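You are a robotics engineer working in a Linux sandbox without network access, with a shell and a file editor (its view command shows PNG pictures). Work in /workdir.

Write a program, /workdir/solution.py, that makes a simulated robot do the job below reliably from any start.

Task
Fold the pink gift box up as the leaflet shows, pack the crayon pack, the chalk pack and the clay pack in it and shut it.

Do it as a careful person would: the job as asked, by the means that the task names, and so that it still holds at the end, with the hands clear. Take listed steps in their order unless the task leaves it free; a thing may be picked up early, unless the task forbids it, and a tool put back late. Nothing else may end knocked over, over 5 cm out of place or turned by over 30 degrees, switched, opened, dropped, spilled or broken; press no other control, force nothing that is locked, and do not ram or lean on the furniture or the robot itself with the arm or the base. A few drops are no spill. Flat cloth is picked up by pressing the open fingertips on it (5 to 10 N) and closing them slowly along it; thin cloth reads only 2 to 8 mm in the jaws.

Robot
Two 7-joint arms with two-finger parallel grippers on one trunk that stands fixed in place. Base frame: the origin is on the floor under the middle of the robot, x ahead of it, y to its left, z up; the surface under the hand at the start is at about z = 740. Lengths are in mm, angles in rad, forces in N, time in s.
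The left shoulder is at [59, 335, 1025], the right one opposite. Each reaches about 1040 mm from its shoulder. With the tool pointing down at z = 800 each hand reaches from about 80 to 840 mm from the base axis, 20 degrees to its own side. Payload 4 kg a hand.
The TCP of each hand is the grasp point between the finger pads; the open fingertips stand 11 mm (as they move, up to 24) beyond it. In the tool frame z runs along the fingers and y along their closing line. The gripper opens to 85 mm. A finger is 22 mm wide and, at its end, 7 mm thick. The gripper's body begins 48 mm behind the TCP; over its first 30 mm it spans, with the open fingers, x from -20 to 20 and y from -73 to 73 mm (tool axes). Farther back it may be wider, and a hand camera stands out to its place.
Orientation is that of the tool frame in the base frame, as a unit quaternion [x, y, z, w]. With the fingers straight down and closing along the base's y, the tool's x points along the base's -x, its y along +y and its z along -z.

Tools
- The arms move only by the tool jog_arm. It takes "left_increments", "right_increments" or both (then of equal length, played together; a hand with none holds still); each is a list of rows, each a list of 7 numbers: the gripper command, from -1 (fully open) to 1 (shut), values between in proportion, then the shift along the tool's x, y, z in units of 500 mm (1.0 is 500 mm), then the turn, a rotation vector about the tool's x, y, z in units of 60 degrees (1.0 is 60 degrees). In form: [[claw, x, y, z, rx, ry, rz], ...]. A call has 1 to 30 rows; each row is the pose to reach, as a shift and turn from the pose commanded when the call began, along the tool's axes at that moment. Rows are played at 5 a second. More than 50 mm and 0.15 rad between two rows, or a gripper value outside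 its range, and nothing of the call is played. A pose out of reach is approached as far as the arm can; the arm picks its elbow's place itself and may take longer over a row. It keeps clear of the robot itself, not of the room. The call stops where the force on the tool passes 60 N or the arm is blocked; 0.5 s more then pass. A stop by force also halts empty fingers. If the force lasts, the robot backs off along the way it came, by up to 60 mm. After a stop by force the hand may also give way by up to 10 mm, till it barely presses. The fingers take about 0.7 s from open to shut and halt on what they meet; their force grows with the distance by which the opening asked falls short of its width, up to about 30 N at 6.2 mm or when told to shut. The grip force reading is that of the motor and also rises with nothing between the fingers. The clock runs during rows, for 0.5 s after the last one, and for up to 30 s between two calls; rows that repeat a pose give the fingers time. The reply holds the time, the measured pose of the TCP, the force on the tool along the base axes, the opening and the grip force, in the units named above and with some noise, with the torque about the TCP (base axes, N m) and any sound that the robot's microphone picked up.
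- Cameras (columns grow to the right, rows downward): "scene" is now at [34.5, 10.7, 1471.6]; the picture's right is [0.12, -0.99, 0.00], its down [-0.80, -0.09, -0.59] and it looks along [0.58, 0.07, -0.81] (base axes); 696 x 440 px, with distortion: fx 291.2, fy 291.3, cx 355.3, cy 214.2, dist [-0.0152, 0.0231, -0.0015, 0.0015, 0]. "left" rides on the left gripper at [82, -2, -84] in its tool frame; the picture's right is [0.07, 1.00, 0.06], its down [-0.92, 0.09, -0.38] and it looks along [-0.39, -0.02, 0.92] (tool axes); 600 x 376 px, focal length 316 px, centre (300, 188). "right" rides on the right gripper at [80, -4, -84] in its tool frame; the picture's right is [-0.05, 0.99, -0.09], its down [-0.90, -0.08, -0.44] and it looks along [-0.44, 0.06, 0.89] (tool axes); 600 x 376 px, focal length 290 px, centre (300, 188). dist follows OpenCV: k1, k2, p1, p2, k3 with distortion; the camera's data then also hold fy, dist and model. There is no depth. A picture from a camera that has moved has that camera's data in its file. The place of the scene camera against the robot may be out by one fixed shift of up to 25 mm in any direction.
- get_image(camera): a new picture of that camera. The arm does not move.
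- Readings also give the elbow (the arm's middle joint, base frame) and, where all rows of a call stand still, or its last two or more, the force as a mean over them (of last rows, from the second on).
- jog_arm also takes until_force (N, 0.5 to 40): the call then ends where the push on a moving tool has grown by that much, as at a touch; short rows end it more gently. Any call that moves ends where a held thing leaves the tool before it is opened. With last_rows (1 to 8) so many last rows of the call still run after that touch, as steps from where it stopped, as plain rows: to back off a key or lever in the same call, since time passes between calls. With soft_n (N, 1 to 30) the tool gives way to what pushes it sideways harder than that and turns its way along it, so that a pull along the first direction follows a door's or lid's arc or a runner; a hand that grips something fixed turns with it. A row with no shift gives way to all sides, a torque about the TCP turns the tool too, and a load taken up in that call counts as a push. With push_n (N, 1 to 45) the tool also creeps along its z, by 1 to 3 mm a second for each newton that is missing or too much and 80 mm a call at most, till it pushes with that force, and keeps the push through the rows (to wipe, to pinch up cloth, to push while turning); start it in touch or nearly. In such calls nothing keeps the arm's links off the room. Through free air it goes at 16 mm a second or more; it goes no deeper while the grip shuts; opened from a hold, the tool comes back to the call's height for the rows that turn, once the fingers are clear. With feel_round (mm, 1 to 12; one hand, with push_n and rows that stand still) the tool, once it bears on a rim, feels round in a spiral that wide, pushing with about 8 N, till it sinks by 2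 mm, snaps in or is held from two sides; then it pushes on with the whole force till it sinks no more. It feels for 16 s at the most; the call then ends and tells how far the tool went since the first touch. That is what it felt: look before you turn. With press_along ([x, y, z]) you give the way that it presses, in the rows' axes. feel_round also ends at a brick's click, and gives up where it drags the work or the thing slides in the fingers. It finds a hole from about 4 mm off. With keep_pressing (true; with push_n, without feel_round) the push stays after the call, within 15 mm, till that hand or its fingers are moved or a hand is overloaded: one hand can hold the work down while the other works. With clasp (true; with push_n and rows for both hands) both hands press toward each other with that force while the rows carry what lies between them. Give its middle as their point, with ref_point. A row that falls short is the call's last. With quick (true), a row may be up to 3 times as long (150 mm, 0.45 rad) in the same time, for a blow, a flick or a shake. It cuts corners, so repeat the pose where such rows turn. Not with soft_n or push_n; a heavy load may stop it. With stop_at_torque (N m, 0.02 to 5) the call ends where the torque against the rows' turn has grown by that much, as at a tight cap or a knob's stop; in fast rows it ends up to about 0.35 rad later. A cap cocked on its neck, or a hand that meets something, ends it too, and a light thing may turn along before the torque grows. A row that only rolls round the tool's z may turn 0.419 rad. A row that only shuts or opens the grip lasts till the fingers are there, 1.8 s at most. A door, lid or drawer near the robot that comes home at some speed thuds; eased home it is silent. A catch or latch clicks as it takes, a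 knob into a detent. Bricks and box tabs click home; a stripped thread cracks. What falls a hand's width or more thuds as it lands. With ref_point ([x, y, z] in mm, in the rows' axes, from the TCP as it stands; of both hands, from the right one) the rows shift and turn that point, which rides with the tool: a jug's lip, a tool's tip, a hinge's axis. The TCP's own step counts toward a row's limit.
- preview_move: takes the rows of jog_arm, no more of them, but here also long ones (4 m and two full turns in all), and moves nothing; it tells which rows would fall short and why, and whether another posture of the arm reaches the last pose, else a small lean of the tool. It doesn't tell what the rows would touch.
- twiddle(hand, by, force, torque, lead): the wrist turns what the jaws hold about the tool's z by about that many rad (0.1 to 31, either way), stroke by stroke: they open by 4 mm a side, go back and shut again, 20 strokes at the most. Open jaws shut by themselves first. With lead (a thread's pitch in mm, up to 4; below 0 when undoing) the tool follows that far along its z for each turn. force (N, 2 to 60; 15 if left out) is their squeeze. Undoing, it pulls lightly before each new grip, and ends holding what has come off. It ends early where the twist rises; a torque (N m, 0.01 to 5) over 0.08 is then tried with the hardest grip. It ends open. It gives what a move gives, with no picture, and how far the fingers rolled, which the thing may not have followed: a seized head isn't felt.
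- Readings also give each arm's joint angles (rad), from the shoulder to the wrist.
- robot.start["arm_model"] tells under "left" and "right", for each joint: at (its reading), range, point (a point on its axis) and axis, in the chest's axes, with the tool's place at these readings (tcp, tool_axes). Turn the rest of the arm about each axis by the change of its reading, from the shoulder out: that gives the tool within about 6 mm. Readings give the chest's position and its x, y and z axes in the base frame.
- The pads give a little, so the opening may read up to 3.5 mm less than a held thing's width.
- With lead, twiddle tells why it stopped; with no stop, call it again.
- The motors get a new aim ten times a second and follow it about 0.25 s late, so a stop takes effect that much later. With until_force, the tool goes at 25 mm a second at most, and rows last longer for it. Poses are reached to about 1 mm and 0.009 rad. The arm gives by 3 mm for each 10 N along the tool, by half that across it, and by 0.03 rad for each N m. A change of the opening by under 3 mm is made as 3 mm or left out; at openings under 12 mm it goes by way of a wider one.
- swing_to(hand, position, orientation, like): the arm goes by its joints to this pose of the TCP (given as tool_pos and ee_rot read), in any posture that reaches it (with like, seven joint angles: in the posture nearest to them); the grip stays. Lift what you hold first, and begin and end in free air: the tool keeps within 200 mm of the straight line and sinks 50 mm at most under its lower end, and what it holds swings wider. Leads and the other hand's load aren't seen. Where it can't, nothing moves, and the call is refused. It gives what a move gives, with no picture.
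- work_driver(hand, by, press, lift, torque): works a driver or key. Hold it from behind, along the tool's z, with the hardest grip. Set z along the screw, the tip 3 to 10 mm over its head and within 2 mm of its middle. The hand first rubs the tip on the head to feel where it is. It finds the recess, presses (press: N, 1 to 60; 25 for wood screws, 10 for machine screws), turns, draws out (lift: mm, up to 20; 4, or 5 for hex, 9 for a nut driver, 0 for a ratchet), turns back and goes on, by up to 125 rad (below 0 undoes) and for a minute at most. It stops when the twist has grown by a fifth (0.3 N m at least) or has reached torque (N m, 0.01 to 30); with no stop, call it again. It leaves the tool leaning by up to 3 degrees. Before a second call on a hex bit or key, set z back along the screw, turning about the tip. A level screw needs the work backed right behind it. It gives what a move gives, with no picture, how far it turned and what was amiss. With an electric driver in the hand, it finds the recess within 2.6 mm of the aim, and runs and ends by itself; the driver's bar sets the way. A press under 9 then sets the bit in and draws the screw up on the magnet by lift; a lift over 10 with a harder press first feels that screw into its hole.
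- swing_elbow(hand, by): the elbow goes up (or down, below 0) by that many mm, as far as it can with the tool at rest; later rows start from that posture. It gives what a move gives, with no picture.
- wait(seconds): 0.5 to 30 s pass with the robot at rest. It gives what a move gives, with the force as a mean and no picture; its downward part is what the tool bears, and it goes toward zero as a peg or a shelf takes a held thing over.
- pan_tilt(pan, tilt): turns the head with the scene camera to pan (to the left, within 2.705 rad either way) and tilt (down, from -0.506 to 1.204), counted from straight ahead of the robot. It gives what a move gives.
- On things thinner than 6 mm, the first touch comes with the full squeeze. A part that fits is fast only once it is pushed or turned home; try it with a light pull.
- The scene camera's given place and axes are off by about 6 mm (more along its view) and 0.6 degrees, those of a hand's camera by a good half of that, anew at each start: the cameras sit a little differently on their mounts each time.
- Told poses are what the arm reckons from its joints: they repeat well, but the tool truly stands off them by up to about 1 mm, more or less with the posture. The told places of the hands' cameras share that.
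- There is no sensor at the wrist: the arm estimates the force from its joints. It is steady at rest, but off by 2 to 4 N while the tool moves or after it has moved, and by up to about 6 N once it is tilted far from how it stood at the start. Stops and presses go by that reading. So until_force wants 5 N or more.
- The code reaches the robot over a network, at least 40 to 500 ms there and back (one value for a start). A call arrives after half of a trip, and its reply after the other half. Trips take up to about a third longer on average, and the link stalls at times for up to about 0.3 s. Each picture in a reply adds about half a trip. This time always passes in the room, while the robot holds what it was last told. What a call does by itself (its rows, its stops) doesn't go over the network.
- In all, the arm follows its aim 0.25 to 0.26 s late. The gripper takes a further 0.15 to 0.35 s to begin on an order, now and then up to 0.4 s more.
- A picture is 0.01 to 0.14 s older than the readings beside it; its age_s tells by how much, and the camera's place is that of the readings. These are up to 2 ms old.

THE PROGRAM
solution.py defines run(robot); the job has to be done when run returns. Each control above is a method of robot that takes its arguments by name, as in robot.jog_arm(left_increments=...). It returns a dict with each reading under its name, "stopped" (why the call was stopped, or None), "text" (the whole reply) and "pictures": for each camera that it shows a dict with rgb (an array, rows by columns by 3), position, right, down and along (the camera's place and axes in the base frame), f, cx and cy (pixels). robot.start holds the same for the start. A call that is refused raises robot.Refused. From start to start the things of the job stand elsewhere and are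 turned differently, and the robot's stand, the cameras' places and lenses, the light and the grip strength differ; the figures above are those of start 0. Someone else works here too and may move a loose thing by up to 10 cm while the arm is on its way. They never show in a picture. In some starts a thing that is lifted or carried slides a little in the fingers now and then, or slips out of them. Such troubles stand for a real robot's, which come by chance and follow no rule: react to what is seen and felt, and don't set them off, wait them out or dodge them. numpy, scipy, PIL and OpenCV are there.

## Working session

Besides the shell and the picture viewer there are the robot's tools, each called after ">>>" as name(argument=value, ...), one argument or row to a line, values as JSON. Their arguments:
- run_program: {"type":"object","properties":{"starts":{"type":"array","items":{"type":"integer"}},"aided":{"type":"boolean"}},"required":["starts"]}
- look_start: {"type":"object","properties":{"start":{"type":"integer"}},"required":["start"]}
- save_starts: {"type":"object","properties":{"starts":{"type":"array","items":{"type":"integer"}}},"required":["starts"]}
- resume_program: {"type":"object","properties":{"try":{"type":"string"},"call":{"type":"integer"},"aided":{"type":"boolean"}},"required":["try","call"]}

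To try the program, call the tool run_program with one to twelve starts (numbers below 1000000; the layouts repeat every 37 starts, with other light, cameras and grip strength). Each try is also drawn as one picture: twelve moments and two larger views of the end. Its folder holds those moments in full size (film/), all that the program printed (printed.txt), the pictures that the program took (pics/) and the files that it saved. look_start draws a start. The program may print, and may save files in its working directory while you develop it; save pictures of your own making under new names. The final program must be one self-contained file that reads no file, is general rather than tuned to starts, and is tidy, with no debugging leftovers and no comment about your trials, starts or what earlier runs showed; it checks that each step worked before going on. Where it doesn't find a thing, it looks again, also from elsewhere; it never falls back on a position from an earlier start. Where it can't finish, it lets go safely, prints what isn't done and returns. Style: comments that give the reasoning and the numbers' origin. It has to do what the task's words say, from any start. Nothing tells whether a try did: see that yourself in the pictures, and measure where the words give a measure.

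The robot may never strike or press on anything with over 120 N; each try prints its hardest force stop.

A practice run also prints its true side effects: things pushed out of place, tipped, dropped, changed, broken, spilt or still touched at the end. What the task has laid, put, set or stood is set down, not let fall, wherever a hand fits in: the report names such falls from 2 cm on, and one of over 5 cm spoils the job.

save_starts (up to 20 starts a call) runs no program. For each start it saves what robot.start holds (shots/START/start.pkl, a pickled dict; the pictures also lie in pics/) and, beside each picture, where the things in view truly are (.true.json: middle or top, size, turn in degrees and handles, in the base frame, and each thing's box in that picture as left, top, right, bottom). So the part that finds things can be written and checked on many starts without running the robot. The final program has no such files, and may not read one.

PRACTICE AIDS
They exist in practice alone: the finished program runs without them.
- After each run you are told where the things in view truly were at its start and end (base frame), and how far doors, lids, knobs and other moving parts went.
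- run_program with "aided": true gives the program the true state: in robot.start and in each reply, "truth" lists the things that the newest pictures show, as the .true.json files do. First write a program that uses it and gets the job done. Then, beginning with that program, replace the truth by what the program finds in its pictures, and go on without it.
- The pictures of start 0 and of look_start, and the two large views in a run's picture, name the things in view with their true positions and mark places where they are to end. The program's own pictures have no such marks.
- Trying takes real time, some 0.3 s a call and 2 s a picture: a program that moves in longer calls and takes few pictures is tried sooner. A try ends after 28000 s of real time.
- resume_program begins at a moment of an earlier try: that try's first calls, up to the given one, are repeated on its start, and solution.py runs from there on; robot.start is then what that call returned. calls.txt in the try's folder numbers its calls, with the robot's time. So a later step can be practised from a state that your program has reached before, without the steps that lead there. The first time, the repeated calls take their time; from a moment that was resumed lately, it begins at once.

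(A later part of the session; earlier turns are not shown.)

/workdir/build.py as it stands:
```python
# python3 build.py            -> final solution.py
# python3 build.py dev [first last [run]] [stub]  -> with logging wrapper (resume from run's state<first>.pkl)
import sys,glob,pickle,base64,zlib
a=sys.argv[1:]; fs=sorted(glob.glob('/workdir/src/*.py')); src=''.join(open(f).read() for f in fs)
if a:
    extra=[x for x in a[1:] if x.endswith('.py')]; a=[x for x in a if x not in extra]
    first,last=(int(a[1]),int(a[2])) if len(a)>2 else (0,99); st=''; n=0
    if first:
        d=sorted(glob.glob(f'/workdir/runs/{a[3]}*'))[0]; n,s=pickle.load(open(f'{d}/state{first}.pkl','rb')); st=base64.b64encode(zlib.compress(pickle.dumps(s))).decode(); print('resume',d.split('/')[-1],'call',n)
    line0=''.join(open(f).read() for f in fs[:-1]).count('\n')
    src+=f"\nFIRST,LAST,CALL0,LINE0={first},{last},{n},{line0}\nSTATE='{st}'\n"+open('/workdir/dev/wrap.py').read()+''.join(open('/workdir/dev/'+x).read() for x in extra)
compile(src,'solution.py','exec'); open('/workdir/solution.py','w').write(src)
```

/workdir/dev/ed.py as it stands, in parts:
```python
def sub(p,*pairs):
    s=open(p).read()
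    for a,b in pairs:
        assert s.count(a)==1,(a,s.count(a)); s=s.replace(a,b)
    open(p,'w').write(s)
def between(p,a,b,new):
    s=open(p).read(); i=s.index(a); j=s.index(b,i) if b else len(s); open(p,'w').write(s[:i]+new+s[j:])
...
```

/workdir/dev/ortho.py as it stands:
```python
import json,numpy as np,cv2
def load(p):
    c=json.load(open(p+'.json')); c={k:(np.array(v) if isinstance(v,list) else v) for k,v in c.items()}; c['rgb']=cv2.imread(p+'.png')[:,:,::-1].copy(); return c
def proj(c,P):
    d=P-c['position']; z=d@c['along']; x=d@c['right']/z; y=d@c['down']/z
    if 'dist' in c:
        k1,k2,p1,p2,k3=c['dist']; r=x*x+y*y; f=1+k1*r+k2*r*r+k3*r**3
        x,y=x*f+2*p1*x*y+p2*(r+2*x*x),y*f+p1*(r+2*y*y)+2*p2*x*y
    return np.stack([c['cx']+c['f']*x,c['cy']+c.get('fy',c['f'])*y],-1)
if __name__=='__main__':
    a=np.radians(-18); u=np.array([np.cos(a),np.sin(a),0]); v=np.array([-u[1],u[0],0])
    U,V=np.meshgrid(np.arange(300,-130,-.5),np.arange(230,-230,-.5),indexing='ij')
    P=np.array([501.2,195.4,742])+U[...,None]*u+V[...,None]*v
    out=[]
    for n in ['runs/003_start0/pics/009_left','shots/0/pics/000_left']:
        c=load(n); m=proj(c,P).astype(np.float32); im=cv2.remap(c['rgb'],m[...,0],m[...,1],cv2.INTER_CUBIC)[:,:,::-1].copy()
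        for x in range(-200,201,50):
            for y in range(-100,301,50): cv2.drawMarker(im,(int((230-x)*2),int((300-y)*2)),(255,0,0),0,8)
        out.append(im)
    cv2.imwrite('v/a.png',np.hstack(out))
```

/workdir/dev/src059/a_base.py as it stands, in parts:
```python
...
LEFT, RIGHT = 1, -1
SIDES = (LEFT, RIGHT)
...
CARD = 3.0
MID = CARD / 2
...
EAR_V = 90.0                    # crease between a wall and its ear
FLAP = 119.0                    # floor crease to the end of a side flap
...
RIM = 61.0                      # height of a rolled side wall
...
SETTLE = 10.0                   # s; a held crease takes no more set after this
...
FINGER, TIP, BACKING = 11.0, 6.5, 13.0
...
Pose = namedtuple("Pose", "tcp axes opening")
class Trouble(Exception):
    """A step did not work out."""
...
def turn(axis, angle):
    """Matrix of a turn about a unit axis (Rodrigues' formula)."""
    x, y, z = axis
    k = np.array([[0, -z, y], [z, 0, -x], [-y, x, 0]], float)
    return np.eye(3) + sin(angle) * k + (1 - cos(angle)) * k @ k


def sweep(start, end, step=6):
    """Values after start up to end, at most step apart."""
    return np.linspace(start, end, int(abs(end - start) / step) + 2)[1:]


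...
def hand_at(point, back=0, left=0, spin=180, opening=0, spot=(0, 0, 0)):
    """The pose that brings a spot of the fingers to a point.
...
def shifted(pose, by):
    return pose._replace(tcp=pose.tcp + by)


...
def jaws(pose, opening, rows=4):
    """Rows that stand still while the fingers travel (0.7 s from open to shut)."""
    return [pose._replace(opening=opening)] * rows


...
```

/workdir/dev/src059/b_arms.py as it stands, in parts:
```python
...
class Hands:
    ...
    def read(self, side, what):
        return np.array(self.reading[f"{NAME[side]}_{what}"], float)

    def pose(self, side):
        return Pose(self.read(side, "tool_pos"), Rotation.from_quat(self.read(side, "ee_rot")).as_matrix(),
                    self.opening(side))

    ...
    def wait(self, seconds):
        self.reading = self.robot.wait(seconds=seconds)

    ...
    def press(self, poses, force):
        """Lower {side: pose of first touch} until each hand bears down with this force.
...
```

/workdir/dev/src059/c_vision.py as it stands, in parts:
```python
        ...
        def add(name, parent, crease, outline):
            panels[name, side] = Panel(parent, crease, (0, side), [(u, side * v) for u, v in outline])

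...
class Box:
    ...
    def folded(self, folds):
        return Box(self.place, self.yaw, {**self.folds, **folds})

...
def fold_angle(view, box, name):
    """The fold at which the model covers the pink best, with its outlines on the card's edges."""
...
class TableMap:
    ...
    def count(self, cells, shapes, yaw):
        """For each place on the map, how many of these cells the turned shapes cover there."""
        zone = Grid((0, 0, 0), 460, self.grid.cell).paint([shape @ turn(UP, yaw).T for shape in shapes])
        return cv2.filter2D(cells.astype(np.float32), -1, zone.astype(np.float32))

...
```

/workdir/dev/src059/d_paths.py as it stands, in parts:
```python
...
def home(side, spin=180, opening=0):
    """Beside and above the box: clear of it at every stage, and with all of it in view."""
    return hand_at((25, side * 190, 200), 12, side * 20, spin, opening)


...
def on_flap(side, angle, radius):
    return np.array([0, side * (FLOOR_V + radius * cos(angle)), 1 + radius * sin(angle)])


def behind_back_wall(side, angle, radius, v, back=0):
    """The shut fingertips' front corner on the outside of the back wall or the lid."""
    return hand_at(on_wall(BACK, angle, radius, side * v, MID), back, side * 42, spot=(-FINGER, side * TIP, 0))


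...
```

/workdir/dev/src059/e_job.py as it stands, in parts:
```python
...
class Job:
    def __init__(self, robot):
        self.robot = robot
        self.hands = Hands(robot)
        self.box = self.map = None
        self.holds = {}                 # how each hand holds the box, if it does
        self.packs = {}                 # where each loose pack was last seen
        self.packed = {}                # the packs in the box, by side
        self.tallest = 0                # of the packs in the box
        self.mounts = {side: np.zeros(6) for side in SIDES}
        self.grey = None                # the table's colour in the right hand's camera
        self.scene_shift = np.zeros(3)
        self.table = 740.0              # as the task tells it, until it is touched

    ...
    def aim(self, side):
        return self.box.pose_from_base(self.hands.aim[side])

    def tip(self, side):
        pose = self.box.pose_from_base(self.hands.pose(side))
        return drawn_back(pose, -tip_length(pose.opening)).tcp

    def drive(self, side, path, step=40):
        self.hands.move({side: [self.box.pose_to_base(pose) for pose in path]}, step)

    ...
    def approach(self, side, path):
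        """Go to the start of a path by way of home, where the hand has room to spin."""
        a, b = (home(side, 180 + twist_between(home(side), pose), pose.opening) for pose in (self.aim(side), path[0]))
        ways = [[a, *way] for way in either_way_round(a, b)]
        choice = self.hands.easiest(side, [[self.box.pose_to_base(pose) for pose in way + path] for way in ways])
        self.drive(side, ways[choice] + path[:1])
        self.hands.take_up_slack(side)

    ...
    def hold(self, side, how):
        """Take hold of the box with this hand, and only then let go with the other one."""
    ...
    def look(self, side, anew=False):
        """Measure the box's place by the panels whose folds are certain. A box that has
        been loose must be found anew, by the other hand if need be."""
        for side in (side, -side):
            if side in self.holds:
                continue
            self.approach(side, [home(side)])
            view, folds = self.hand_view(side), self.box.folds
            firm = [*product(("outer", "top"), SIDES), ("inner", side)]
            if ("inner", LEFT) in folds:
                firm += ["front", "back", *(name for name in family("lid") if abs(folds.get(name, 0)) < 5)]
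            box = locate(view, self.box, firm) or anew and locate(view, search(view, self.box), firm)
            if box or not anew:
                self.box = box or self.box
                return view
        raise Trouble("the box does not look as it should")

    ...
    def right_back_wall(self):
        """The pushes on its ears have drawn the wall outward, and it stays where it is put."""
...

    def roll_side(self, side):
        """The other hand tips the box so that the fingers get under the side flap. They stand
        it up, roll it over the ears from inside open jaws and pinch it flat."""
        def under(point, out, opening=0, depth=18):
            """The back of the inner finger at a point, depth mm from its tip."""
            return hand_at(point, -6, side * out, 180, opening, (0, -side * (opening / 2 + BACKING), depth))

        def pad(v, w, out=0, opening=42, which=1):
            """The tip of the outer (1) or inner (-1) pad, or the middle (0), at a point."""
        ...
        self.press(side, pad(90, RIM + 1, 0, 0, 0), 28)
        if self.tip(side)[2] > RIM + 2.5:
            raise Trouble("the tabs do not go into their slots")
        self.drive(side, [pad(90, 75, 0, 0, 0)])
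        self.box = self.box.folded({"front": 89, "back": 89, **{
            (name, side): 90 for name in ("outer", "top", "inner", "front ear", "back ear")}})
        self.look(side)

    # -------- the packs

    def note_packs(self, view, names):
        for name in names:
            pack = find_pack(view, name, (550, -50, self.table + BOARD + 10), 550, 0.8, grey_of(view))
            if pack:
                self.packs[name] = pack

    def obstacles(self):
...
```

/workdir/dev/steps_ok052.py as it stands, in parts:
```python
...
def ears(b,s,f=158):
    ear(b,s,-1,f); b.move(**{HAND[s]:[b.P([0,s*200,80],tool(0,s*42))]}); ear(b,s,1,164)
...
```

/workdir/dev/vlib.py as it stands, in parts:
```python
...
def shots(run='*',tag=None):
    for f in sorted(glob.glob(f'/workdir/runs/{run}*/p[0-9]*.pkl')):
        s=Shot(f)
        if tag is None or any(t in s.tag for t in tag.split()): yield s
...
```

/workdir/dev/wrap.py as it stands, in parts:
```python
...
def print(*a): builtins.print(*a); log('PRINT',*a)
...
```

```bash
cd /workdir && cat src/b_arms.py
```

```text
# ---------------------------------------------------------------- arms

class ArmModel:
    """One arm's kinematics, to try a path out before it is driven."""

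    def __init__(self, start, side):
        model = start["arm_model"][NAME[side]]
        chest, chest_axes = np.array(start["chest position"]), np.array(start["chest axes"])
        self.zero = np.array(model["at"])
        self.low, self.high = np.array(model["range"]).T
        self.points = chest + np.array(model["point"]) @ chest_axes
        self.axes = np.array(model["axis"]) @ chest_axes
        self.axes /= np.linalg.norm(self.axes, axis=1, keepdims=True)
        self.tcp = chest + np.array(model["tcp"]) @ chest_axes
        self.tool = Rotation.from_matrix((np.array(model["tool_axes"]) @ chest_axes).T).as_matrix()

    def forward(self, joints):
        """TCP, tool axes, and each joint's place and axis."""
        rotation, shift, points, axes = np.eye(3), np.zeros(3), [], []
        for point, axis, angle in zip(self.points, self.axes, np.degrees(joints - self.zero)):
            points.append(rotation @ point + shift)
            axes.append(rotation @ axis)
            rotation = rotation @ turn(axis, angle)
            shift = points[-1] - rotation @ point
        return rotation @ self.tcp + shift, rotation @ self.tool, np.array(points), np.array(axes)

    def follow(self, joints, pose):
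        """Go to a nearby pose by the least joint motion, as the robot does.

        Gives the joints, their places and the miss (mm; 0.01 rad counts as 1 mm).
        """
        for _ in range(8):
            tcp, tool, points, axes = self.forward(joints)
            error = np.r_[(pose.tcp - tcp) / 1000, cv2.Rodrigues(pose.axes @ tool.T)[0].ravel()]
            miss = max(1000 * abs(error[:3]).max(), 100 * abs(error[3:]).max())
            if miss < 0.5:
                break
            jacobian = np.vstack([np.cross(axes, tcp - points).T / 1000, axes.T])
            for _ in range(4):
                change = jacobian.T @ np.linalg.solve(jacobian @ jacobian.T + 1e-4 * np.eye(6), error)
                stuck = np.where(change > 0, joints >= self.high, joints <= self.low) & (change != 0)
                if not stuck.any():
                    break
                jacobian[:, stuck] = 0
            joints = np.clip(joints + change / max(1, abs(change).max() / 0.2), self.low, self.high)
        return joints, points, miss

    def strain(self, joints, rows, limit):
        """How near a path comes to what the arm cannot do: 0 is easy, 10 or more fails.

        The search ends early once limit is passed.
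        """
        # Room wanted before each joint's ends (rad). A nearly straight elbow has little
        # reach left, and the arm tends to come out of it with the elbow hanging down.
        room_low = np.array([0.2, 0.2, 0.2, 0.6, 0.2, 0.2, 0.2])
        worst = 0.0
        for pose in rows:
            joints, points, miss = self.follow(joints, pose)
            near = np.maximum(1 - (joints - self.low) / room_low, 1 - (self.high - joints) / 0.2)
            # The robot does not know the room, so keep the elbow high and near the trunk.
            elbow = points[3] - points[1]
            stray = max(0, abs(elbow[1]) - 220, 120 - elbow[2]) / 50
            worst = max(worst, near.clip(0).sum() + stray + (10 + miss if miss > 2 else 0))
            if worst > limit:
                break
        return worst


def rows_between(a, b, count):
    spin = cv2.Rodrigues(a.axes.T @ b.axes)[0]
    return [Pose(a.tcp + (b.tcp - a.tcp) * t, a.axes @ cv2.Rodrigues(spin * t)[0], b.opening)
            for t in np.arange(1, count + 1) / count]


def angle_between(a, b):
    """The turn from one pose to another, in rad."""
    return np.linalg.norm(cv2.Rodrigues(a.axes.T @ b.axes)[0])


def twist_between(a, b):
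    """By how much the hand spins about its fingers from one pose to another."""
    r = a.axes.T @ b.axes
    return np.degrees(np.arctan2(r[0, 1] - r[1, 0], r[0, 0] + r[1, 1]))


def spun(pose, angle):
    return pose._replace(axes=pose.axes @ turn(UP, -angle))


def either_way_round(a, b):
    """Two paths from a to b, since the wrist's last joint has just under one full turn."""
    short = twist_between(a, b)
    twists = (sweep(0, twist, 60) for twist in (short, short - np.copysign(360, short)))
    return [list(map(spun, rows_between(a, spun(b, -short), len(twist)), twist)) for twist in twists]


def cut_into_rows(paths, step=40):
    """Cut paths of equal length into rows under jog_arm's 50 mm and 0.15 rad."""
    rows = [[] for _ in paths]
    for i in range(1, len(paths[0])):
        count = 1 + int(max(max(np.linalg.norm(p[i].tcp - p[i - 1].tcp) / step,
                                angle_between(p[i - 1], p[i]) / 0.13) for p in paths))
        for out, path in zip(rows, paths):
            out += rows_between(path[i - 1], path[i], count)
    return rows


class Hands:
    """Drives the hands through poses in the base frame and keeps the last readings."""

    def __init__(self, robot):
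        self.robot = robot
        self.reading = robot.start
        self.model = {side: ArmModel(robot.start, side) for side in SIDES}
        self.aim = {side: self.pose(side) for side in SIDES}

    def read(self, side, what):
        return np.array(self.reading[f"{NAME[side]}_{what}"], float)

    def pose(self, side):
        return Pose(self.read(side, "tool_pos"), Rotation.from_quat(self.read(side, "ee_rot")).as_matrix(),
                    self.opening(side))

    def opening(self, side):
        return float(np.clip(self.read(side, "opening"), 0, 85))

    def joints(self, side):
        return self.read(side, "joint angles")

    def lift_force(self, side):
        return self.read(side, "contact_force")[2]

    def carries(self, side):
        """Whether something as wide as a pack keeps the jaws from the opening asked."""
        return 25 < self.aim[side].opening < self.opening(side) - 1 < 55

    def wait(self, seconds):
        self.reading = self.robot.wait(seconds=seconds)

    def settle_for_measured(self, side):
        self.aim[side] = self.pose(side)._replace(opening=self.aim[side].opening)

    def take_up_slack(self, side):
        """In free air a hand is where it was told, so more than noise is an error in its aim."""
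        if np.linalg.norm(self.pose(side).tcp - self.aim[side].tcp) > 2.5:
            self.settle_for_measured(side)

    def increment(self, side, pose):
        tcp, axes, _ = self.aim[side]
        return [float(1 - 2 * pose.opening / 85), *(axes.T @ (pose.tcp - tcp) / 500).tolist(),
                *(Rotation.from_matrix(axes.T @ pose.axes).as_rotvec() / np.radians(60)).tolist()]

    def is_at(self, side, aim):
        """Under load a hand gives way by up to 0.9 mm and 0.004 rad for each newton."""
        load, pose = np.linalg.norm(self.read(side, "contact_force")), self.pose(side)
        return np.linalg.norm(pose.tcp - aim.tcp) < 5 + 0.9 * load and angle_between(pose, aim) < 0.04 + 0.004 * load

    def move(self, paths, step=40, carrying=False):
        """Drive {side: poses}; step is the longest row, so it sets the speed. A hand that
        is carrying something stays where it loses it."""
        rows = dict(zip(paths, cut_into_rows([[self.aim[s], *paths[s]] for s in paths], step)))
        stops = 0
        while any(rows.values()):
            before, count = dict(self.aim), len(next(iter(rows.values())))
            self.reading = self.robot.jog_arm(
                **{f"{NAME[s]}_increments": [self.increment(s, p) for p in rows[s][:30]] for s in rows})
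            stopped = self.reading["stopped"]
            short = [s for s in rows if not self.is_at(s, rows[s][:30][-1])]
            self.aim.update({s: rows[s][:30][-1] for s in rows})
            if not stopped and not short:
                rows = {s: rows[s][30:] for s in rows}
                continue
            for side in SIDES if stopped else short:
                self.settle_for_measured(side)
            stops += 1
            if stops > 8 or stopped and "left the tool" not in stopped:
                raise Trouble(stopped or "a pose is out of reach")
            if carrying and not all(map(self.carries, paths)):
                return
            if stopped:
                # Card that slides off a finger ends a call like this too. Go on from that
                # row, and give the holding hand its press back, which any stop takes away.
                row = re.search(r"row (\d+)", stopped)
                done = min(int(row.group(1)), count) - 1 if row else 0
                rows = {s: rows.get(s, [before[s]] * count) for s in SIDES}
            else:
                # A row that the arm does not quite reach ends the call. Pass over it.
                here = self.aim[short[0]]
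                done = stops + np.argmin([np.linalg.norm(p.tcp - here.tcp) + 300 * angle_between(p, here)
                                          for p in rows[short[0]][:30]])
            rows = dict(zip(rows, cut_into_rows([[self.aim[s], *rows[s][done:]] for s in rows], 45)))

    def unwind(self, side, pose):
        """Go to a pose in free air with the elbow straight up and the wrist's last joint
        in the half of its range from which the hand can spin to every pose of the job."""
        self.reading = self.robot.swing_to(hand=NAME[side], position=pose.tcp.tolist(),
                                           orientation=Rotation.from_matrix(pose.axes).as_quat().tolist(),
                                           like=[0, 0.4, 0, 1.4, 0, 1.4, -1.5 * side])
        self.settle_for_measured(side)

    def easiest(self, side, paths, handicaps=None, obstacles=np.empty((0, 3))):
        """The index of the path that keeps clear of the obstacles and strains the arm least.
        Of like ones, a shorter or an earlier one wins."""
        least, choice = np.inf, 0
        for i, path in enumerate(paths):
            rows = cut_into_rows([[self.aim[side], *path]])[0]
            cost = (handicaps[i] if handicaps else 0.01 * i) + 0.02 * len(rows)
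            if cost < least:
                cost += 3 * sum(touches(pose, obstacles) for pose in rows)
                cost += self.model[side].strain(self.joints(side), rows, least - cost)
            if cost < least:
                least, choice = cost, i
        return choice

    def press(self, poses, force):
        """Lower {side: pose of first touch} until each hand bears down with this force.

        Arm and fingers give by 0.3 to 0.8 mm for each newton, so 0.35 hardly overshoots.
        Tells whether there was something to press on.
        """
        self.move({s: [shifted(pose, 12 * UP)] for s, pose in poses.items()})
        free = {s: self.lift_force(s) for s in poses}
        missing = dict.fromkeys(poses, force)
        for _ in range(7):
            poses = {s: shifted(pose, -0.35 * missing[s] * UP) for s, pose in poses.items()}
            self.move({s: [pose] for s, pose in poses.items()}, step=4)
            missing = {s: force + free[s] - self.lift_force(s) for s in poses}
            if max(missing.values()) < 2 + 0.05 * force:
                return True
        return False

    def lower(self, side, most):
        """Go straight down until the hand, or what it holds, meets something."""
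        rows = [self.increment(side, shifted(self.aim[side], -down * UP)) for down in sweep(0, most, 20)]
        self.reading = self.robot.jog_arm(**{f"{NAME[side]}_increments": rows}, until_force=8)
        for each in SIDES:
            self.settle_for_measured(each)

    def let_go(self, side):
        """Take the load off, open the jaws and draw the fingers back along their length."""
        pose = self.pose(side)
        pose = pose._replace(opening=np.clip(pose.opening + 8, 24, 85))
        self.move({side: [*jaws(pose, pose.opening), drawn_back(pose, 70)]})
```

```bash
cd /workdir && cat dev/ed.py && cat src/a_base.py && grep -n "^def \|^class \|^    def " src/c_vision.py
```

```text
def sub(p,*pairs):
    s=open(p).read()
    for a,b in pairs:
        assert s.count(a)==1,(a,s.count(a)); s=s.replace(a,b)
    open(p,'w').write(s)
def between(p,a,b,new):
    s=open(p).read(); i=s.index(a); j=s.index(b,i) if b else len(s); open(p,'w').write(s[:i]+new+s[j:])
A,B,C,D,E=('/workdir/src/'+n+'.py' for n in('a_base','b_arms','c_vision','d_paths','e_job'))
"""Fold the pink gift box up, pack the crayon, chalk and clay packs and shut it.

The box is a one-piece mailer of 3 mm card. The leaflet's order is: front and back
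wall up, ears in, side walls up and rolled over the ears till their tabs sit in the
slots, wings and tuck flap in, lid down. One hand always holds the box while the
other one folds, and pictures or touch confirm each step before the next begins.

Box frame: the origin lies on the table under the middle of the box's floor, u points
to the lid, v to the left and w up. Lengths are in mm and angles in degrees. A side
is +1 (left) or -1 (right) and names a hand as well as a side of the box.

A crease keeps about half of the angle it was bent to, and 0.6 of it after 10 s. So
whatever has to stand at 90 degrees by itself is bent to 145..160 and held there.
"""
from collections import namedtuple
from itertools import product
import re

import cv2
import numpy as np
from scipy import ndimage
from scipy.spatial.transform import Rotation

LEFT, RIGHT = 1, -1
SIDES = (LEFT, RIGHT)
NAME = {LEFT: "left", RIGHT: "right"}
UP = np.array([0.0, 0.0, 1.0])

# The blank's measures, taken from pictures of it. Creases lie in the card's middle.
CARD = 3.0
MID = CARD / 2
FLOOR_U, FLOOR_V = 56.6, 93.3   # half the floor, crease to crease
WALL = 58.0                     # floor crease to a wall's top
EAR_V = 90.0                    # crease between a wall and its ear
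FLAP = 119.0                    # floor crease to the end of a side flap
LID, LID_V = 107.9, 81.5        # the lid's length and half its width
RIM = 61.0                      # height of a rolled side wall
TRIES = 4                       # for each step
SETTLE = 10.0                   # s; a held crease takes no more set after this

# The fingers: half their width, and the thickness of the tip and of the part that
# begins 6 mm behind it.
FINGER, TIP, BACKING = 11.0, 6.5, 13.0
GRIP_DEPTH = 11.0               # how far the fingertips reach below a pack's top

Pose = namedtuple("Pose", "tcp axes opening")


class Trouble(Exception):
    """A step did not work out."""


def sin(angle):
    return np.sin(np.radians(angle))


def cos(angle):
    return np.cos(np.radians(angle))


def wrap(angle, period=360):
    return (angle + period / 2) % period - period / 2


def turn(axis, angle):
    """Matrix of a turn about a unit axis (Rodrigues' formula)."""
    x, y, z = axis
    k = np.array([[0, -z, y], [z, 0, -x], [-y, x, 0]], float)
    return np.eye(3) + sin(angle) * k + (1 - cos(angle)) * k @ k


def sweep(start, end, step=6):
    """Values after start up to end, at most step apart."""
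    return np.linspace(start, end, int(abs(end - start) / step) + 2)[1:]


def leaning(back, left):
    """The box's axes, leant to the left and then to the lid."""
    return turn((0, 1, 0), back) @ turn((1, 0, 0), -left)


def tip_length(opening):
    """TCP to fingertips: they ride on 57.5 mm links, 11 mm when open and 24 when shut."""
    return np.sqrt(57.5 ** 2 - (opening / 2 - 5.5) ** 2) - 33


def hand_at(point, back=0, left=0, spin=180, opening=0, spot=(0, 0, 0)):
    """The pose that brings a spot of the fingers to a point.

    The hand points down, but for its wrist leaning back and to the left. spin is the
    bearing of its camera from u: the jaws close along v at 0 and 180, along u at 90
    and -90. spot counts from between the fingertips, along the leant box axes.
    """
    lean = leaning(back, left)
    tcp = np.asarray(point, float) + lean @ (UP * tip_length(opening) - spot)
    return Pose(tcp, lean @ turn(UP, spin) @ np.diag([1.0, -1.0, -1.0]), opening)


def shifted(pose, by):
    return pose._replace(tcp=pose.tcp + by)


def drawn_back(pose, by):
    return shifted(pose, -by * pose.axes[:, 2])


def jaws(pose, opening, rows=4):
    """Rows that stand still while the fingers travel (0.7 s from open to shut)."""
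    return [pose._replace(opening=opening)] * rows


def touches(pose, points):
    """Whether any of the points lies within the outline of the fingers or the camera."""
    x, y, z = ((points - pose.tcp) @ pose.axes).T
    behind, half = tip_length(pose.opening) - z, pose.opening / 2
    fingers = (abs(x) < 20) & (abs(y) < np.interp(behind, (0, 36, 46, 90), (half + TIP, half + BACKING, half + 35, 73)))
    camera = (behind > 106) & (x > -55) & (x < 100) & (abs(y) < np.where(behind < 155, 25, 47))
    return ((behind > 0) & (fingers | camera)).any()
9:def blank_panels():
11:    def both_sides(half):
14:    def both_ends(half):
45:def along_outline(outline, spacing=5):
58:class Box:
61:    def __init__(self, place, yaw, folds=()):
65:    def moved(self, x, y, yaw):
68:    def folded(self, folds):
71:    def to_base(self, points):
74:    def from_base(self, points):
77:    def pose_to_base(self, pose):
80:    def pose_from_base(self, pose):
83:    def on_face(self, name, flat, eye):
95:class View:
99:    def __init__(self, picture, mount=np.zeros(6)):
105:    def project(self, points):
116:    def colours(self, pixels):
120:    def plan_view(self, grid):
124:def pick(image, pixels):
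129:class Grid:
132:    def __init__(self, centre, radius, cell):
137:    def cells(self, points):
141:    def paint(self, polygons):
145:def paint(shape, polygons):
152:def tint(rgb):
160:def faces(box, eye, names=PANELS):
164:def find_blank(view, centre, radius):
179:def outline_in_view(view, box, name):
190:def edge_marks(view, box, names, reach):
214:def misfit(view, box, marks):
219:def best_fit(errors, x, scale):
232:def locate(view, box, names):
242:def family(name):
247:def pinkness(view):
253:def search(view, box):
262:def fold_angle(view, box, name):
269:    def agreement(angle):
277:def covered(view, points, grey):
283:def calibrate(box, pictures):
291:    def unpack(x):
295:    def errors(x):
317:def hue_and_depth(rgb, grey):
323:def grey_of(view):
330:def find_pack(view, name, centre, radius, tolerance, grey):
355:def strip(front, back, half):
359:class TableMap:
362:    def __init__(self, view, blank, packs):
387:    def count(self, cells, shapes, yaw):
392:    def work_place(self):
407:    def first_leg(self, blank, whole):
```

```bash
cd /workdir && cat > /tmp/e1.py <<'EOF'
exec(open('/workdir/dev/ed.py').read())
sub(B,("""        self.aim = {side: self.pose(side) for side in SIDES}
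""","""        self.aim = {side: self.pose(side) for side in SIDES}
        self.clicks = 0                 # heard so far
"""),
("""            stopped = self.reading["stopped"]
""","""            self.clicks += self.reading["text"].count("click")
            stopped = self.reading["stopped"]
"""),
("""        self.reading = self.robot.wait(seconds=seconds)
""","""        self.reading = self.robot.wait(seconds=seconds)
"""))
sub(D,("""def behind_back_wall(""",'''def astride_side_wall(side, v, w, out=0, opening=42, pad=1):
    """The tip of the outer (1) or inner (-1) pad, or the middle (0), at a point."""
    return hand_at((0, side * v, w), -6, side * out, 180, opening, (0, pad * side * opening / 2, 0))


def behind_back_wall('''))
sub(E,("""        self.packs = {}                 #""","""        self.curled = set()             # the sides whose flap has been rolled but has sprung open
        self.packs = {}                 #"""),
("""            firm = [*product(("outer", "top"), SIDES), ("inner", side)]
""","""            firm = [name for name in (*product(("outer", "top"), SIDES), ("inner", side)) if name[1] not in self.curled]
"""),
("""            if ("inner", LEFT) in folds:""","""            if ("inner", LEFT) in folds or self.curled:"""))
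between(E,"    def roll_side(","    # -------- the packs",'''    def raise_flat_flap(self, side):
        """The other hand tips the box so that the fingers get under the side flap. They stand
        it up and open, and the inner one bends it over the ears."""
        def under(point, out, opening=0, depth=18):
            """The back of the inner finger at a point, depth mm from its tip."""
            return hand_at(point, -6, side * out, 180, opening, (0, -side * (opening / 2 + BACKING), depth))

        def tipped(angle):
            roll, pivot = turn((1, 0, 0), side * angle), np.array([0, -side * (120 if side == LEFT else 105), MID])
            return Pose(pivot + roll @ (holder.tcp - pivot), roll @ holder.axes, 0)

        holder, below = self.aim(-side), under(on_flap(side, 20, FLAP), 40)
        path = [shifted(below, (0, side * 32, up)) for up in (40, 0)]
        self.approach(side, path + [astride_side_wall(side, 95, 7)])
        self.drive(side, path)
        self.drive(-side, [tipped(angle) for angle in sweep(0, 13, 2)])
        self.drive(side, [below], step=10)
        self.drive(-side, [tipped(angle) for angle in sweep(13, 0, 2)])
        self.drive(side, [*(under(on_flap(side, angle, FLAP), 40) for angle in sweep(20, 50)),
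                          *(under(on_flap(side, angle, 107), np.interp(angle, (50, 90), (40, 25)), depth=6)
                            for angle in sweep(50, 90))])
        self.drive(side, [under((0, side * 94, 107 - opening / 6), 25, opening, 6)
                          for opening in (8, 16, 24, 32, 42, 42)])
        self.drive(side, [astride_side_wall(side, v, w, 25, pad=-1)
                          for v, w in ((90, 96), (80, 91), (70, 85), (60, 75), (58, 61))], step=7)

    def raise_curled_flap(self, side):
        """Its inner wall already stands off the table, so the open jaws sweep it up."""
        path = [astride_side_wall(side, v, w, out, pad=-1) for v, w, out in (
            (195, 120, 40), (195, 58, 40), (150, 58, 40), (120, 66, 40), (96, 73, 40), (75, 72, 40), (58, 61, 25))]
        self.approach(side, path)
        self.drive(side, path, step=7)

    def roll_side(self, side):
        """Roll the side flap over the ears from inside open jaws, pinch it flat and press it home."""
        def pinching(w, opening, rows=3):
            """Open, the outer pad stays just outside the wall; shut, the jaws are centred on it."""
            return [astride_side_wall(side, 95.5 if opening else EAR_V, w, 0, opening)] * rows

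        def over(w):
            return astride_side_wall(side, EAR_V, w, 0, 0)

        self.hold(-side, self.by_front_wall if side == LEFT else self.by_side_wall)
        if side not in self.curled:
            self.raise_flat_flap(side)
        else:
            if side == LEFT:
                self.right_back_wall()
            self.raise_curled_flap(side)
        self.drive(side, [astride_side_wall(side, 96, w, out) for w, out in ((36, 18), (30, 10), (26, 0), (7, 0))], step=5)
        self.hands.wait(SETTLE)
        # Pinched low down, the tabs slide over the floor to their slots; higher up they jam.
        # The jaws bear down as they let go, so that the inner pad drags the tabs in.
        clicks = self.hands.clicks
        self.drive(side, [pose for opening in (36, 30, 24, 18, 12.2) for pose in pinching(7, opening)])
        self.drive(side, pinching(7, 0) + pinching(-1, 0, 1), step=5)
        layers = self.hands.opening(side) / CARD
        self.drive(side, pinching(0, 12.2) + pinching(2, 16) + jaws(over(7), 24, 3))
        self.drive(side, jaws(over(75), 24, 1) + jaws(over(75), 0))
        if layers > 1.6:
            self.curled.add(side)
        if abs(layers - 3.1) > 0.6:
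            raise Trouble("the side flap did not roll over the ears")
        self.press(side, over(RIM + 1), 28)
        if self.tip(side)[2] > RIM + 2.5:
            raise Trouble("the tabs do not go into their slots")
        self.drive(side, [over(75)])
        rolled = {(name, side): 90 for name in ("outer", "top", "inner", "front ear", "back ear")}
        view = self.look(side)
        if self.hands.clicks == clicks and fold_angle(view, self.box.folded(rolled), ("outer", side)) < 80:
            raise Trouble("the side wall has sprung open again")
        self.curled.remove(side)
        self.box = self.box.folded({"front": 89, "back": 89, **rolled})
        self.look(side)

''')
EOF
python3 /tmp/e1.py && sed -n 179,282p src/c_vision.py && cat dev/vlib.py | head -60
```

```text
def outline_in_view(view, box, name):
    """Points on a panel's outline (box frame), their pixels and the normals there."""
    flat, outward = along_outline(PANELS[name].outline)
    points = box.on_face(name, flat, view.place)
    pixels = view.project(box.to_base(points))
    ahead, out = (view.project(box.to_base(box.on_face(name, flat + step, view.place))) - pixels
                  for step in (outward[:, ::-1] * (1, -1), outward))
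    normals = ahead[:, ::-1] * (1, -1) / (np.linalg.norm(ahead, axis=1, keepdims=True) + 1e-9)
    return points, pixels, normals * np.sign((normals * out).sum(1, keepdims=True))


def edge_marks(view, box, names, reach):
    """Where these panels should stand out against the table, look for the step from pink
    to grey, up to reach pixels away. Gives model points, found pixels and normals."""
    points, pixels, normals = map(np.vstack, zip(*(outline_in_view(view, box, name) for name in names)))
    offsets = np.arange(-reach - 4, reach + 4.1, 0.25)
    lines = pixels[:, None] + offsets[:, None] * normals[:, None]
    model = pick(paint(view.picture["rgb"].shape, [view.project(f) for f in faces(box, view.place)]), lines)
    rgb = view.colours(lines)
    keep = (np.isfinite(rgb).all(axis=(1, 2)) & (model[:, offsets > 2] == 0).all(1)
            & (model[:, (offsets > -5) & (offsets < -2)] > 0).all(1))
    if not keep.any():
        return points[keep], pixels[keep], normals[keep]
    points, lines, normals, rgb = points[keep], lines[keep], normals[keep], rgb[keep]
    # Unlike the tint, the excess over green falls off evenly across a blurred edge,
    # toward black as well as toward grey.
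    excess = rgb @ (1, -2 * np.exp(np.median(tint(rgb[:, -1]))), 1)
    fall = -ndimage.gaussian_filter1d(excess, 4, axis=1, order=1)
    each, at = np.arange(len(fall)), 16 + fall[:, 16:-16].argmax(1)
    inside, outside = (each, at - 16), (each, at + 16)
    seen = ((tint(rgb[inside]) - tint(rgb[outside]) > 0.4 * PINK) & (abs(offsets[at]) < reach)
            & (rgb[outside][:, 1] > 0.5 * rgb[inside][:, 1]))       # else a black finger hides it
    return points[seen], lines[each, at][seen], normals[seen]


def misfit(view, box, marks):
    points, pixels, normals = marks
    return ((view.project(box.to_base(points)) - pixels) * normals).sum(1)


def best_fit(errors, x, scale):
    """Gauss-Newton steps in which errors well over scale hardly count."""
    for _ in range(10):
        error = errors(x)
        slopes = np.column_stack([(errors(x + step) - error) / 0.01 for step in 0.01 * np.eye(len(x))])
        weighted = slopes.T / (1 + (error / scale) ** 2)
        x = x - np.linalg.solve(weighted @ slopes + 0.1 * np.eye(len(x)), weighted @ error)
    return x


REACHES = (20, 12, 6, 3)        # pixels; each round searches closer to the last fit


def locate(view, box, names):
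    """The box's place and turn from the outline of these panels. None if it doesn't fit."""
    for reach in REACHES:
        marks = edge_marks(view, box, names, reach)
        if len(marks[0]) < 25:
            return None
        box = box.moved(*best_fit(lambda x: misfit(view, box.moved(*x), marks), np.zeros(3), reach / 4))
    return box if np.median(abs(misfit(view, box, marks))) < 1 else None


def family(name):
    """A panel and all that hangs on it."""
    return [name] + [n for child in PANELS if PANELS[child].parent == name for n in family(child)]


def pinkness(view):
    """1 on the card, -1 on the table and 0 where it is too dark to tell, as on the fingers."""
    rgb = cv2.GaussianBlur(view.picture["rgb"].astype(np.float32), (0, 0), 1)
    return np.clip(3 * (tint(rgb) - tint(grey_of(view))) / PINK - 1, -1, 1) * (rgb.max(-1) > 45)


def search(view, box):
    """Roughly where the box is after it has been pushed by up to 12 cm."""
    pink = pinkness(view)
    shapes = [box.from_base(face) for face in faces(box, view.place)]
    shifts = range(-120, 121, 15)
    return max((box.moved(*by) for by in product(shifts, shifts, range(-30, 31, 10))),
               key=lambda b: pink[paint(pink.shape, [view.project(b.to_base(s)) for s in shapes]) > 0].sum())


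def fold_angle(view, box, name):
    """The fold at which the model covers the pink best, with its outlines on the card's edges."""
    smooth = cv2.GaussianBlur(np.log(view.picture["rgb"] + 25.0), (0, 0), 1)
    edges = np.tanh(cv2.morphologyEx(smooth, cv2.MORPH_GRADIENT, np.ones((3, 3))).max(-1) / 0.2) - 0.3
    pink = pinkness(view)
    edges = np.where(cv2.dilate(pink, np.ones((7, 7))) > 0.5, edges, edges.clip(max=0))

    def agreement(angle):
        shapes = [view.project(face) for face in faces(box.folded({name: angle}), view.place)]
        lines = cv2.polylines(np.zeros(edges.shape, np.uint8), [p.round().astype(np.int32) for p in shapes], True, 1, 3)
        return edges[lines > 0].sum() + 0.2 * pink[paint(pink.shape, shapes) > 0].sum()

    return max(range(-40, 97 if name == "lid" else 131), key=agreement)      # the lid stops on its wings


def covered(view, points, grey):
    """The share of a 2-D array of points at which something other than card is seen."""
    hue, depth = hue_and_depth(view.colours(view.project(points)), grey)
    return 1 - np.mean((hue > 300) & (hue < 355) & (depth > 0.15))


import sys,json,glob,pickle,time; sys.path.insert(0,'/workdir/dev')
from scipy.optimize import least_squares
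from ortho import load
for f in sorted(glob.glob('/workdir/src/*.py')): exec(compile(open(f).read(),f,'exec'))
def things(s):
    T={}
    for f in glob.glob(f'/workdir/shots/{s}/pics/*.true.json'): T.update({t['name']:t for t in json.load(open(f))['things']})
    return T
def truebox(s):
    t=things(s)['pink gift box']; return Box([*t['centre'][:2],(t['centre'][2]-1.5+t['foot_top_z'][0])/2],t['yaw']+90)
def sheet(ims,cols,fn='/workdir/v/a.png'):
    ims=list(ims)
    while len(ims)%cols: ims.append(ims[0]*0)
    cv2.imwrite(fn,np.vstack([np.hstack(ims[i:i+cols]) for i in range(0,len(ims),cols)])[:,:,::-1])
_w=open('/workdir/dev/wrap.py').read()
exec(_w[_w.index('SH={'):_w.index('class Spy')])
FN={'B':'back','F':'front','lid':'lid','tk':'tuck'}
for _s,_c in((1,'l'),(-1,'r')): FN.update({_c.upper()+'O':('outer',_s),_c.upper()+'T':('top',_s),_c.upper()+'I':('inner',_s),_c+'be':('back ear',_s),_c+'fe':('front ear',_s),_c+'w':('wing',_s)})
class Shot:
    def __init__(s,f):
        d=pickle.load(open(f,'rb')); vars(s).update(d); s.f=f; s.name=f.split('/')[-2].replace('start','')+':'+f[-7:-4]; st=s.state
        s.side={'left':1,'right':-1}.get(s.cam,0); s.view=View(s.pic,st['mounts'][1].get(s.side,np.zeros(6)))
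        if not s.side: s.view.place=s.view.place+st['scene_shift'][1]
        s.box=Box(*st['box'][1:]) if st['box'][0] else None; s.table=st['table'][1]
        tb=true_box(s.truth); s.true=tb and Box((*tb.place[:2],s.table),tb.yaw,{FN[k]:v for k,v in s.folds.items()})
    def img(s):
        m=s.pic['rgb'].copy(); cv2.putText(m,s.name,(4,16),0,.6,(255,255,0),2); return m
def shots(run='*',tag=None):
    for f in sorted(glob.glob(f'/workdir/runs/{run}*/p[0-9]*.pkl')):
        s=Shot(f)
        if tag is None or any(t in s.tag for t in tag.split()): yield s
def draw(m,view,box,names=PANELS,c=(0,255,0)):
    for f in faces(box,view.place,names): cv2.polylines(m,[np.round(view.project(f)*16).astype(np.int32)],True,c,1,cv2.LINE_AA,4)
    return m
def small(m,k): return cv2.resize(m,None,fx=k,fy=k,interpolation=cv2.INTER_AREA)
def maps(run,k=1.3):
    ims=[]
    for d in sorted(glob.glob(f'/workdir/runs/{run}*')):
        s=Shot(sorted(glob.glob(d+'/p[0-9]*.pkl'))[0]); view=View(s.pic); seen=find_blank(view,(500,100,740),500); sh=pickle.load(open(d+'/state1.pkl','rb'))[1]['scene_shift'][1]; view.place=view.place+sh
        packs=[p for n in PACKS for p in [find_pack(view,n,(550,-50,756),550,.8,grey_of(view))] if p]
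        M=TableMap(view,Box(seen.place+sh,seen.yaw),packs); g=M.work_place(); m=np.nan_to_num(view.plan_view(M.grid))
        m[M.taken]=m[M.taken]*.7+(70,0,0); m[M.loose]+=(0,50,0); m[M.raised]=m[M.raised]*.5+(0,0,120); m[M.tall]=(255,255,0); m=m.clip(0,255).astype(np.uint8)
        for f in faces(g,UP): cv2.polylines(m,[M.grid.cells(f).round().astype(np.int32)],True,(0,255,0))
        b=Box(seen.place+sh,seen.yaw); print(d[-8:],M.first_leg(b,np.r_[(g.place-b.place)[:2],wrap(g.yaw-b.yaw)]).round()); m=cv2.resize(m[::-1,::-1],None,fx=k,fy=k); cv2.putText(m,f"{d.split('start')[-1]}: {g.place[0]:.0f},{g.place[1]:.0f},{g.yaw} n{len(packs)}",(4,m.shape[0]-8),0,.6,(255,255,0),2); ims.append(m)
    return ims
_cal={}
def recal(s):
    d=s.f.rsplit('/',1)[0]
    if d not in _cal:
        S=[x for x in map(Shot,sorted(glob.glob(d+'/p0[0-6]*.pkl'))) if 'measure' in x.tag][:6]; _cal[d]=calibrate(S[0].true,[(x.side,x.pic) for x in S])[1]
    s.view=View(s.pic,_cal[d][s.side]); return s
```

```bash
cd /workdir && cat > /tmp/e2.py <<'EOF'
exec(open('/workdir/dev/ed.py').read())
sub(E,("""            if ("inner", LEFT) in folds or self.curled:""","""            if ("inner", LEFT) in folds:"""),
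("""        view = self.look(side)
        if self.hands.clicks == clicks and fold_angle(view, self.box.folded(rolled), ("outer", side)) < 80:""",
"""        if self.hands.clicks == clicks and fold_angle(self.look(side), self.box.folded(rolled), ("outer", side)) < 80:"""))
EOF
python3 /tmp/e2.py; export OMP_NUM_THREADS=1 OPENBLAS_NUM_THREADS=1; cat > /tmp/t.py <<'EOF'
exec(open('/workdir/dev/vlib.py').read())
o=[]
for s in shots('059','roll_side'):
    if s.cam=='scene' or 'hold' in s.tag: continue
    o.append((s.name[4:],fold_angle(s.view,s.box,('outer',s.side)),round(s.true.folds.get(('outer',s.side),-1))))
print(o)
EOF
python3 /tmp/t.py; cat > dev/curl.py <<'EOF'

_init=Job.__init__
def _i(s,robot):
    _init(s,robot); s.curled={LEFT}
Job.__init__=_i
EOF
python3 build.py dev 8 9 059_start2 curl.py; cat dev/mock2.py | head -40 | cut -c1-200
```

```text
[('2:115', 48, 51), ('3:109', 91, 90), ('3:133', 90, 90), ('4:117', 94, 90), ('4:143', 90, 90), ('5:120', 89, 90), ('5:144', 91, 90), ('86:108', 91, 90), ('86:134', 89, 90), ('89:125', 89, 90), ('89:150', 89, 90), ('93:143', 93, 90), ('93:168', 91, 90), ('97:112', 91, 90), ('97:137', 89, 90)]
resume 059_start2 call 96
# kinematic dry run of src/ : python3 dev/mock2.py "[start or (start,x,y,yaw),...]"
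exec(open('/workdir/dev/vlib.py').read())
import mock,kin,io,contextlib
def segd(a,b,c,d):
    t=np.linspace(0,1,9)[:,None]; return np.linalg.norm((a+(b-a)*t)[:,None]-(c+(d-c)*t),axis=2).min()
class Fake:
    class Refused(Exception): pass
    def __init__(s,n):
        s.start=pickle.load(open(f'/workdir/shots/{n}/start.pkl','rb')); s.s=dict(s.start); s.arm={h:kin.Arm(h,s.start) for h in('left','right')}; s.q={h:s.arm[h].at for h in s.arm}; s.tr=[]; s.near={
    def jog_arm(s,**k):
        s.s=dict(s.s); s.n+=1; f=sys._getframe(1)
        while f.f_code.co_name in('move','drive','press','<genexpr>','approach','swing','grip','look','check'): f=f.f_back
        name=f'{f.f_code.co_name}{f.f_lineno}'; H=[h for h in s.arm if h+'_increments' in k]
        P0={h:(Rotation.from_quat(s.s[h+'_ee_rot']),np.array(s.s[h+'_tool_pos'])) for h in H}
        for i in range(len(k[H[0]+'_increments'])):
            for h in H:
                r=np.array(k[h+'_increments'][i]); assert abs(r[0])<=1; R0,p0=P0[h]
                p=p0+R0.apply(r[1:4]*500); R=R0*Rotation.from_rotvec(r[4:]*np.pi/3); old=s.q[h]
                s.q[h],e=mock.step(s.arm[h],old,p,R.as_matrix()); s.tr.append((name,h,s.q[h],s.arm[h].fk(s.q[h])[2],e,abs(s.q[h]-old).max()))
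                s.s[h+'_tool_pos']=p; s.s[h+'_ee_rot']=R.as_quat(); s.s[h+'_opening']=(1-r[0])*42.5; s.s[h+'_joint angles']=s.q[h]
            S=lambda F:[(F[2][3],F[2][5]),(F[2][5],F[0]-F[1][:,2]*100)]
            s.near[name]=min(s.near.get(name,999),min(segd(*a,*b) for a in S(s.arm['left'].fk(s.q['left'])) for b in S(s.arm['right'].fk(s.q['right']))))
        return s.s
    def swing_to(s,hand,position,orientation,like):
        s.s=dict(s.s); q=np.array(like,float)
        for i in range(10): q,e=mock.step(s.arm[hand],q,np.array(position),Rotation.from_quat(orientation).as_matrix())
        s.q[hand]=q; s.s.update({hand+'_tool_pos':position,hand+'_ee_rot':orientation,hand+'_joint angles':q}); return s.s
    def __getattr__(s,n): return lambda **k:dict(s.s,pictures=s.start['pictures'])
def trial(a):
    n,*w=a if isinstance(a,tuple) else (a,); m=Fake(n); T=things(n); st={'b':truebox(n)}; G=globals()
    def press(s,poses,force): s.move({k:[p] for k,p in poses.items()}); return True
    Hands.press=press
    def opening(s,side):
        f=sys._getframe(1); c=f.f_code.co_name; o=float(s.read(side,'opening'))
        return {'grip':3*f.f_locals.get('layers',0),'raise_blank':3,'fold_front_wall':3,'roll_side':9.3,'bring_pack':o+3,'carries':o+3*(sys._getframe(2).f_code.co_name=='bring_pack')}.get(c,o)
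    Hands.opening=opening
    class J(Job0):
        def find_blank_by_hand(s): return st['b']
        def drag(s,b,g): Job0.drag(s,b,g); st['b']=g
        def look(s,side,anew=0): s.approach(side,[home(side)])
```

>>> resume_program(
  try="059_start2",
  call=115,
  aided=true,
)

```text
start 2: the program ran to its end; ended at 470 s after 46 calls; force stops 0; side effects: gift box left side is still touched; gift box left inner is still touched; picture: runs/060_start2/film.png
truly, at the start (base frame, mm): pink gift box middle [354.0, 125.0, 748.0], turned -83.0 degrees; crayon pack middle [518.0, -241.0, 762.0], turned -116.0 degrees; pink gift box inside top [358.0, 125.0, 749.0], turned -83.0 degrees; chalk pack middle [437.0, -263.0, 764.0], turned -112.0 degrees; clay pack middle [586.0, -188.0, 762.0], turned -43.0 degrees; gift board middle [507.0, -226.0, 750.0], turned -59.0 degrees; pink gift box back wall middle [439.0, 135.0, 748.0], turned to -0.0 degrees (shut 90.0, open 0.0); pink gift box right back ear middle [452.0, 21.0, 748.0], turned to 0.0 degrees (shut 90.0, open 0.0); pink gift box lid middle [522.0, 146.0, 748.0], turned to -0.0 degrees (shut 90.0, open 0.0); pink gift box right lid wing middle [536.0, 43.0, 748.0], turned to 0.0 degrees (shut 90.0, open 0.0); pink gift box right outer wall middle [369.0, 3.0, 748.0], turned to -0.0 degrees (shut 90.0, open 0.0); pink gift box right wall top middle [373.0, -29.0, 748.0], turned to 0.0 degrees (shut 90.0, open 0.0); pink gift box right inner wall middle [377.0, -60.0, 748.0], turned to 0.0 degrees (shut 90.0, open 0.0); pink gift box tuck flap middle [602.0, 156.0, 748.0], turned to -0.0 degrees (shut 90.0, open 0.0); pink gift box left back ear middle [423.0, 249.0, 748.0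], turned to 0.0 degrees (shut 90.0, open 0.0); pink gift box left lid wing middle [510.0, 248.0, 748.0], turned to 0.0 degrees (shut 90.0, open 0.0)
truly, at the end (base frame, mm): pink gift box middle [465.0, 152.0, 748.0], turned -91.0 degrees; crayon pack middle [518.0, -241.0, 762.0], turned -116.0 degrees; pink gift box inside top [469.0, 152.0, 749.0], turned -91.0 degrees; chalk pack middle [437.0, -263.0, 764.0], turned -112.0 degrees; clay pack middle [586.0, -188.0, 762.0], turned -43.0 degrees; pink gift box left wall top middle [467.0, 242.0, 806.0], turned to 88.3 degrees (shut 90.0, open 0.0); pink gift box left inner wall middle [467.0, 239.0, 778.0], turned to 92.2 degrees (shut 90.0, open 0.0); pink gift box left outer wall middle [467.0, 245.0, 777.0], turned to 89.7 degrees (shut 90.0, open 0.0); pink gift box left front ear middle [435.0, 242.0, 776.0], turned to 89.5 degrees (shut 90.0, open 0.0); pink gift box left back ear middle [499.0, 241.0, 776.0], turned to 89.5 degrees (shut 90.0, open 0.0); pink gift box left lid wing middle [523.0, 254.0, 862.0], turned to 1.3 degrees (shut 90.0, open 0.0); pink gift box front wall middle [409.0, 153.0, 777.0], turned to 89.4 degrees (shut 90.0, open 0.0); pink gift box back wall middle [522.0, 151.0, 777.0], turned to 89.4 degrees (shut 90.0, open 0.0); pink gift box lid middle [522.0, 151.0, 861.0], turned to 0.9 degrees (shut 90.0, open 0.0); pink gift box right lid wing middle [520.0, 48.0, 862.0], turned to 1.3 degrees (shut 90.0, open 0.0); pink gift box right inner wall middle [464.0, 65.0, 777.0], turned to 89.5 degrees (shut 90.0, open 0.0)
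truly, parts that move: pink gift box back wall turns from 90 (shut) to 0 (open) degrees: -0 at the start, -0 to 147.6 on the way, 89.4 at the end; pink gift box right back ear turns from 90 (shut) to 0 (open) degrees: 0 at the start, -26.6 to 159.5 on the way, 89.5 at the end; pink gift box lid turns from 90 (shut) to 0 (open) degrees: -0 at the start, -0 to 1.5 on the way, 0.9 at the end; pink gift box right lid wing turns from 90 (shut) to 0 (open) degrees: 0 at the start, 0 to 1.5 on the way, 1.3 at the end; pink gift box right outer wall turns from 90 (shut) to 0 (open) degrees: -0 at the start, -0 to 90.5 on the way, 89.5 at the end; pink gift box right wall top turns from 90 (shut) to 0 (open) degrees: 0 at the start, 0 to 98.3 on the way, 89.8 at the end; pink gift box right inner wall turns from 90 (shut) to 0 (open) degrees: 0 at the start, 0 to 98.8 on the way, 89.5 at the end; pink gift box tuck flap turns from 90 (shut) to 0 (open) degrees: -0 at the start, -0 to -0 on the way, -0 at the end
```

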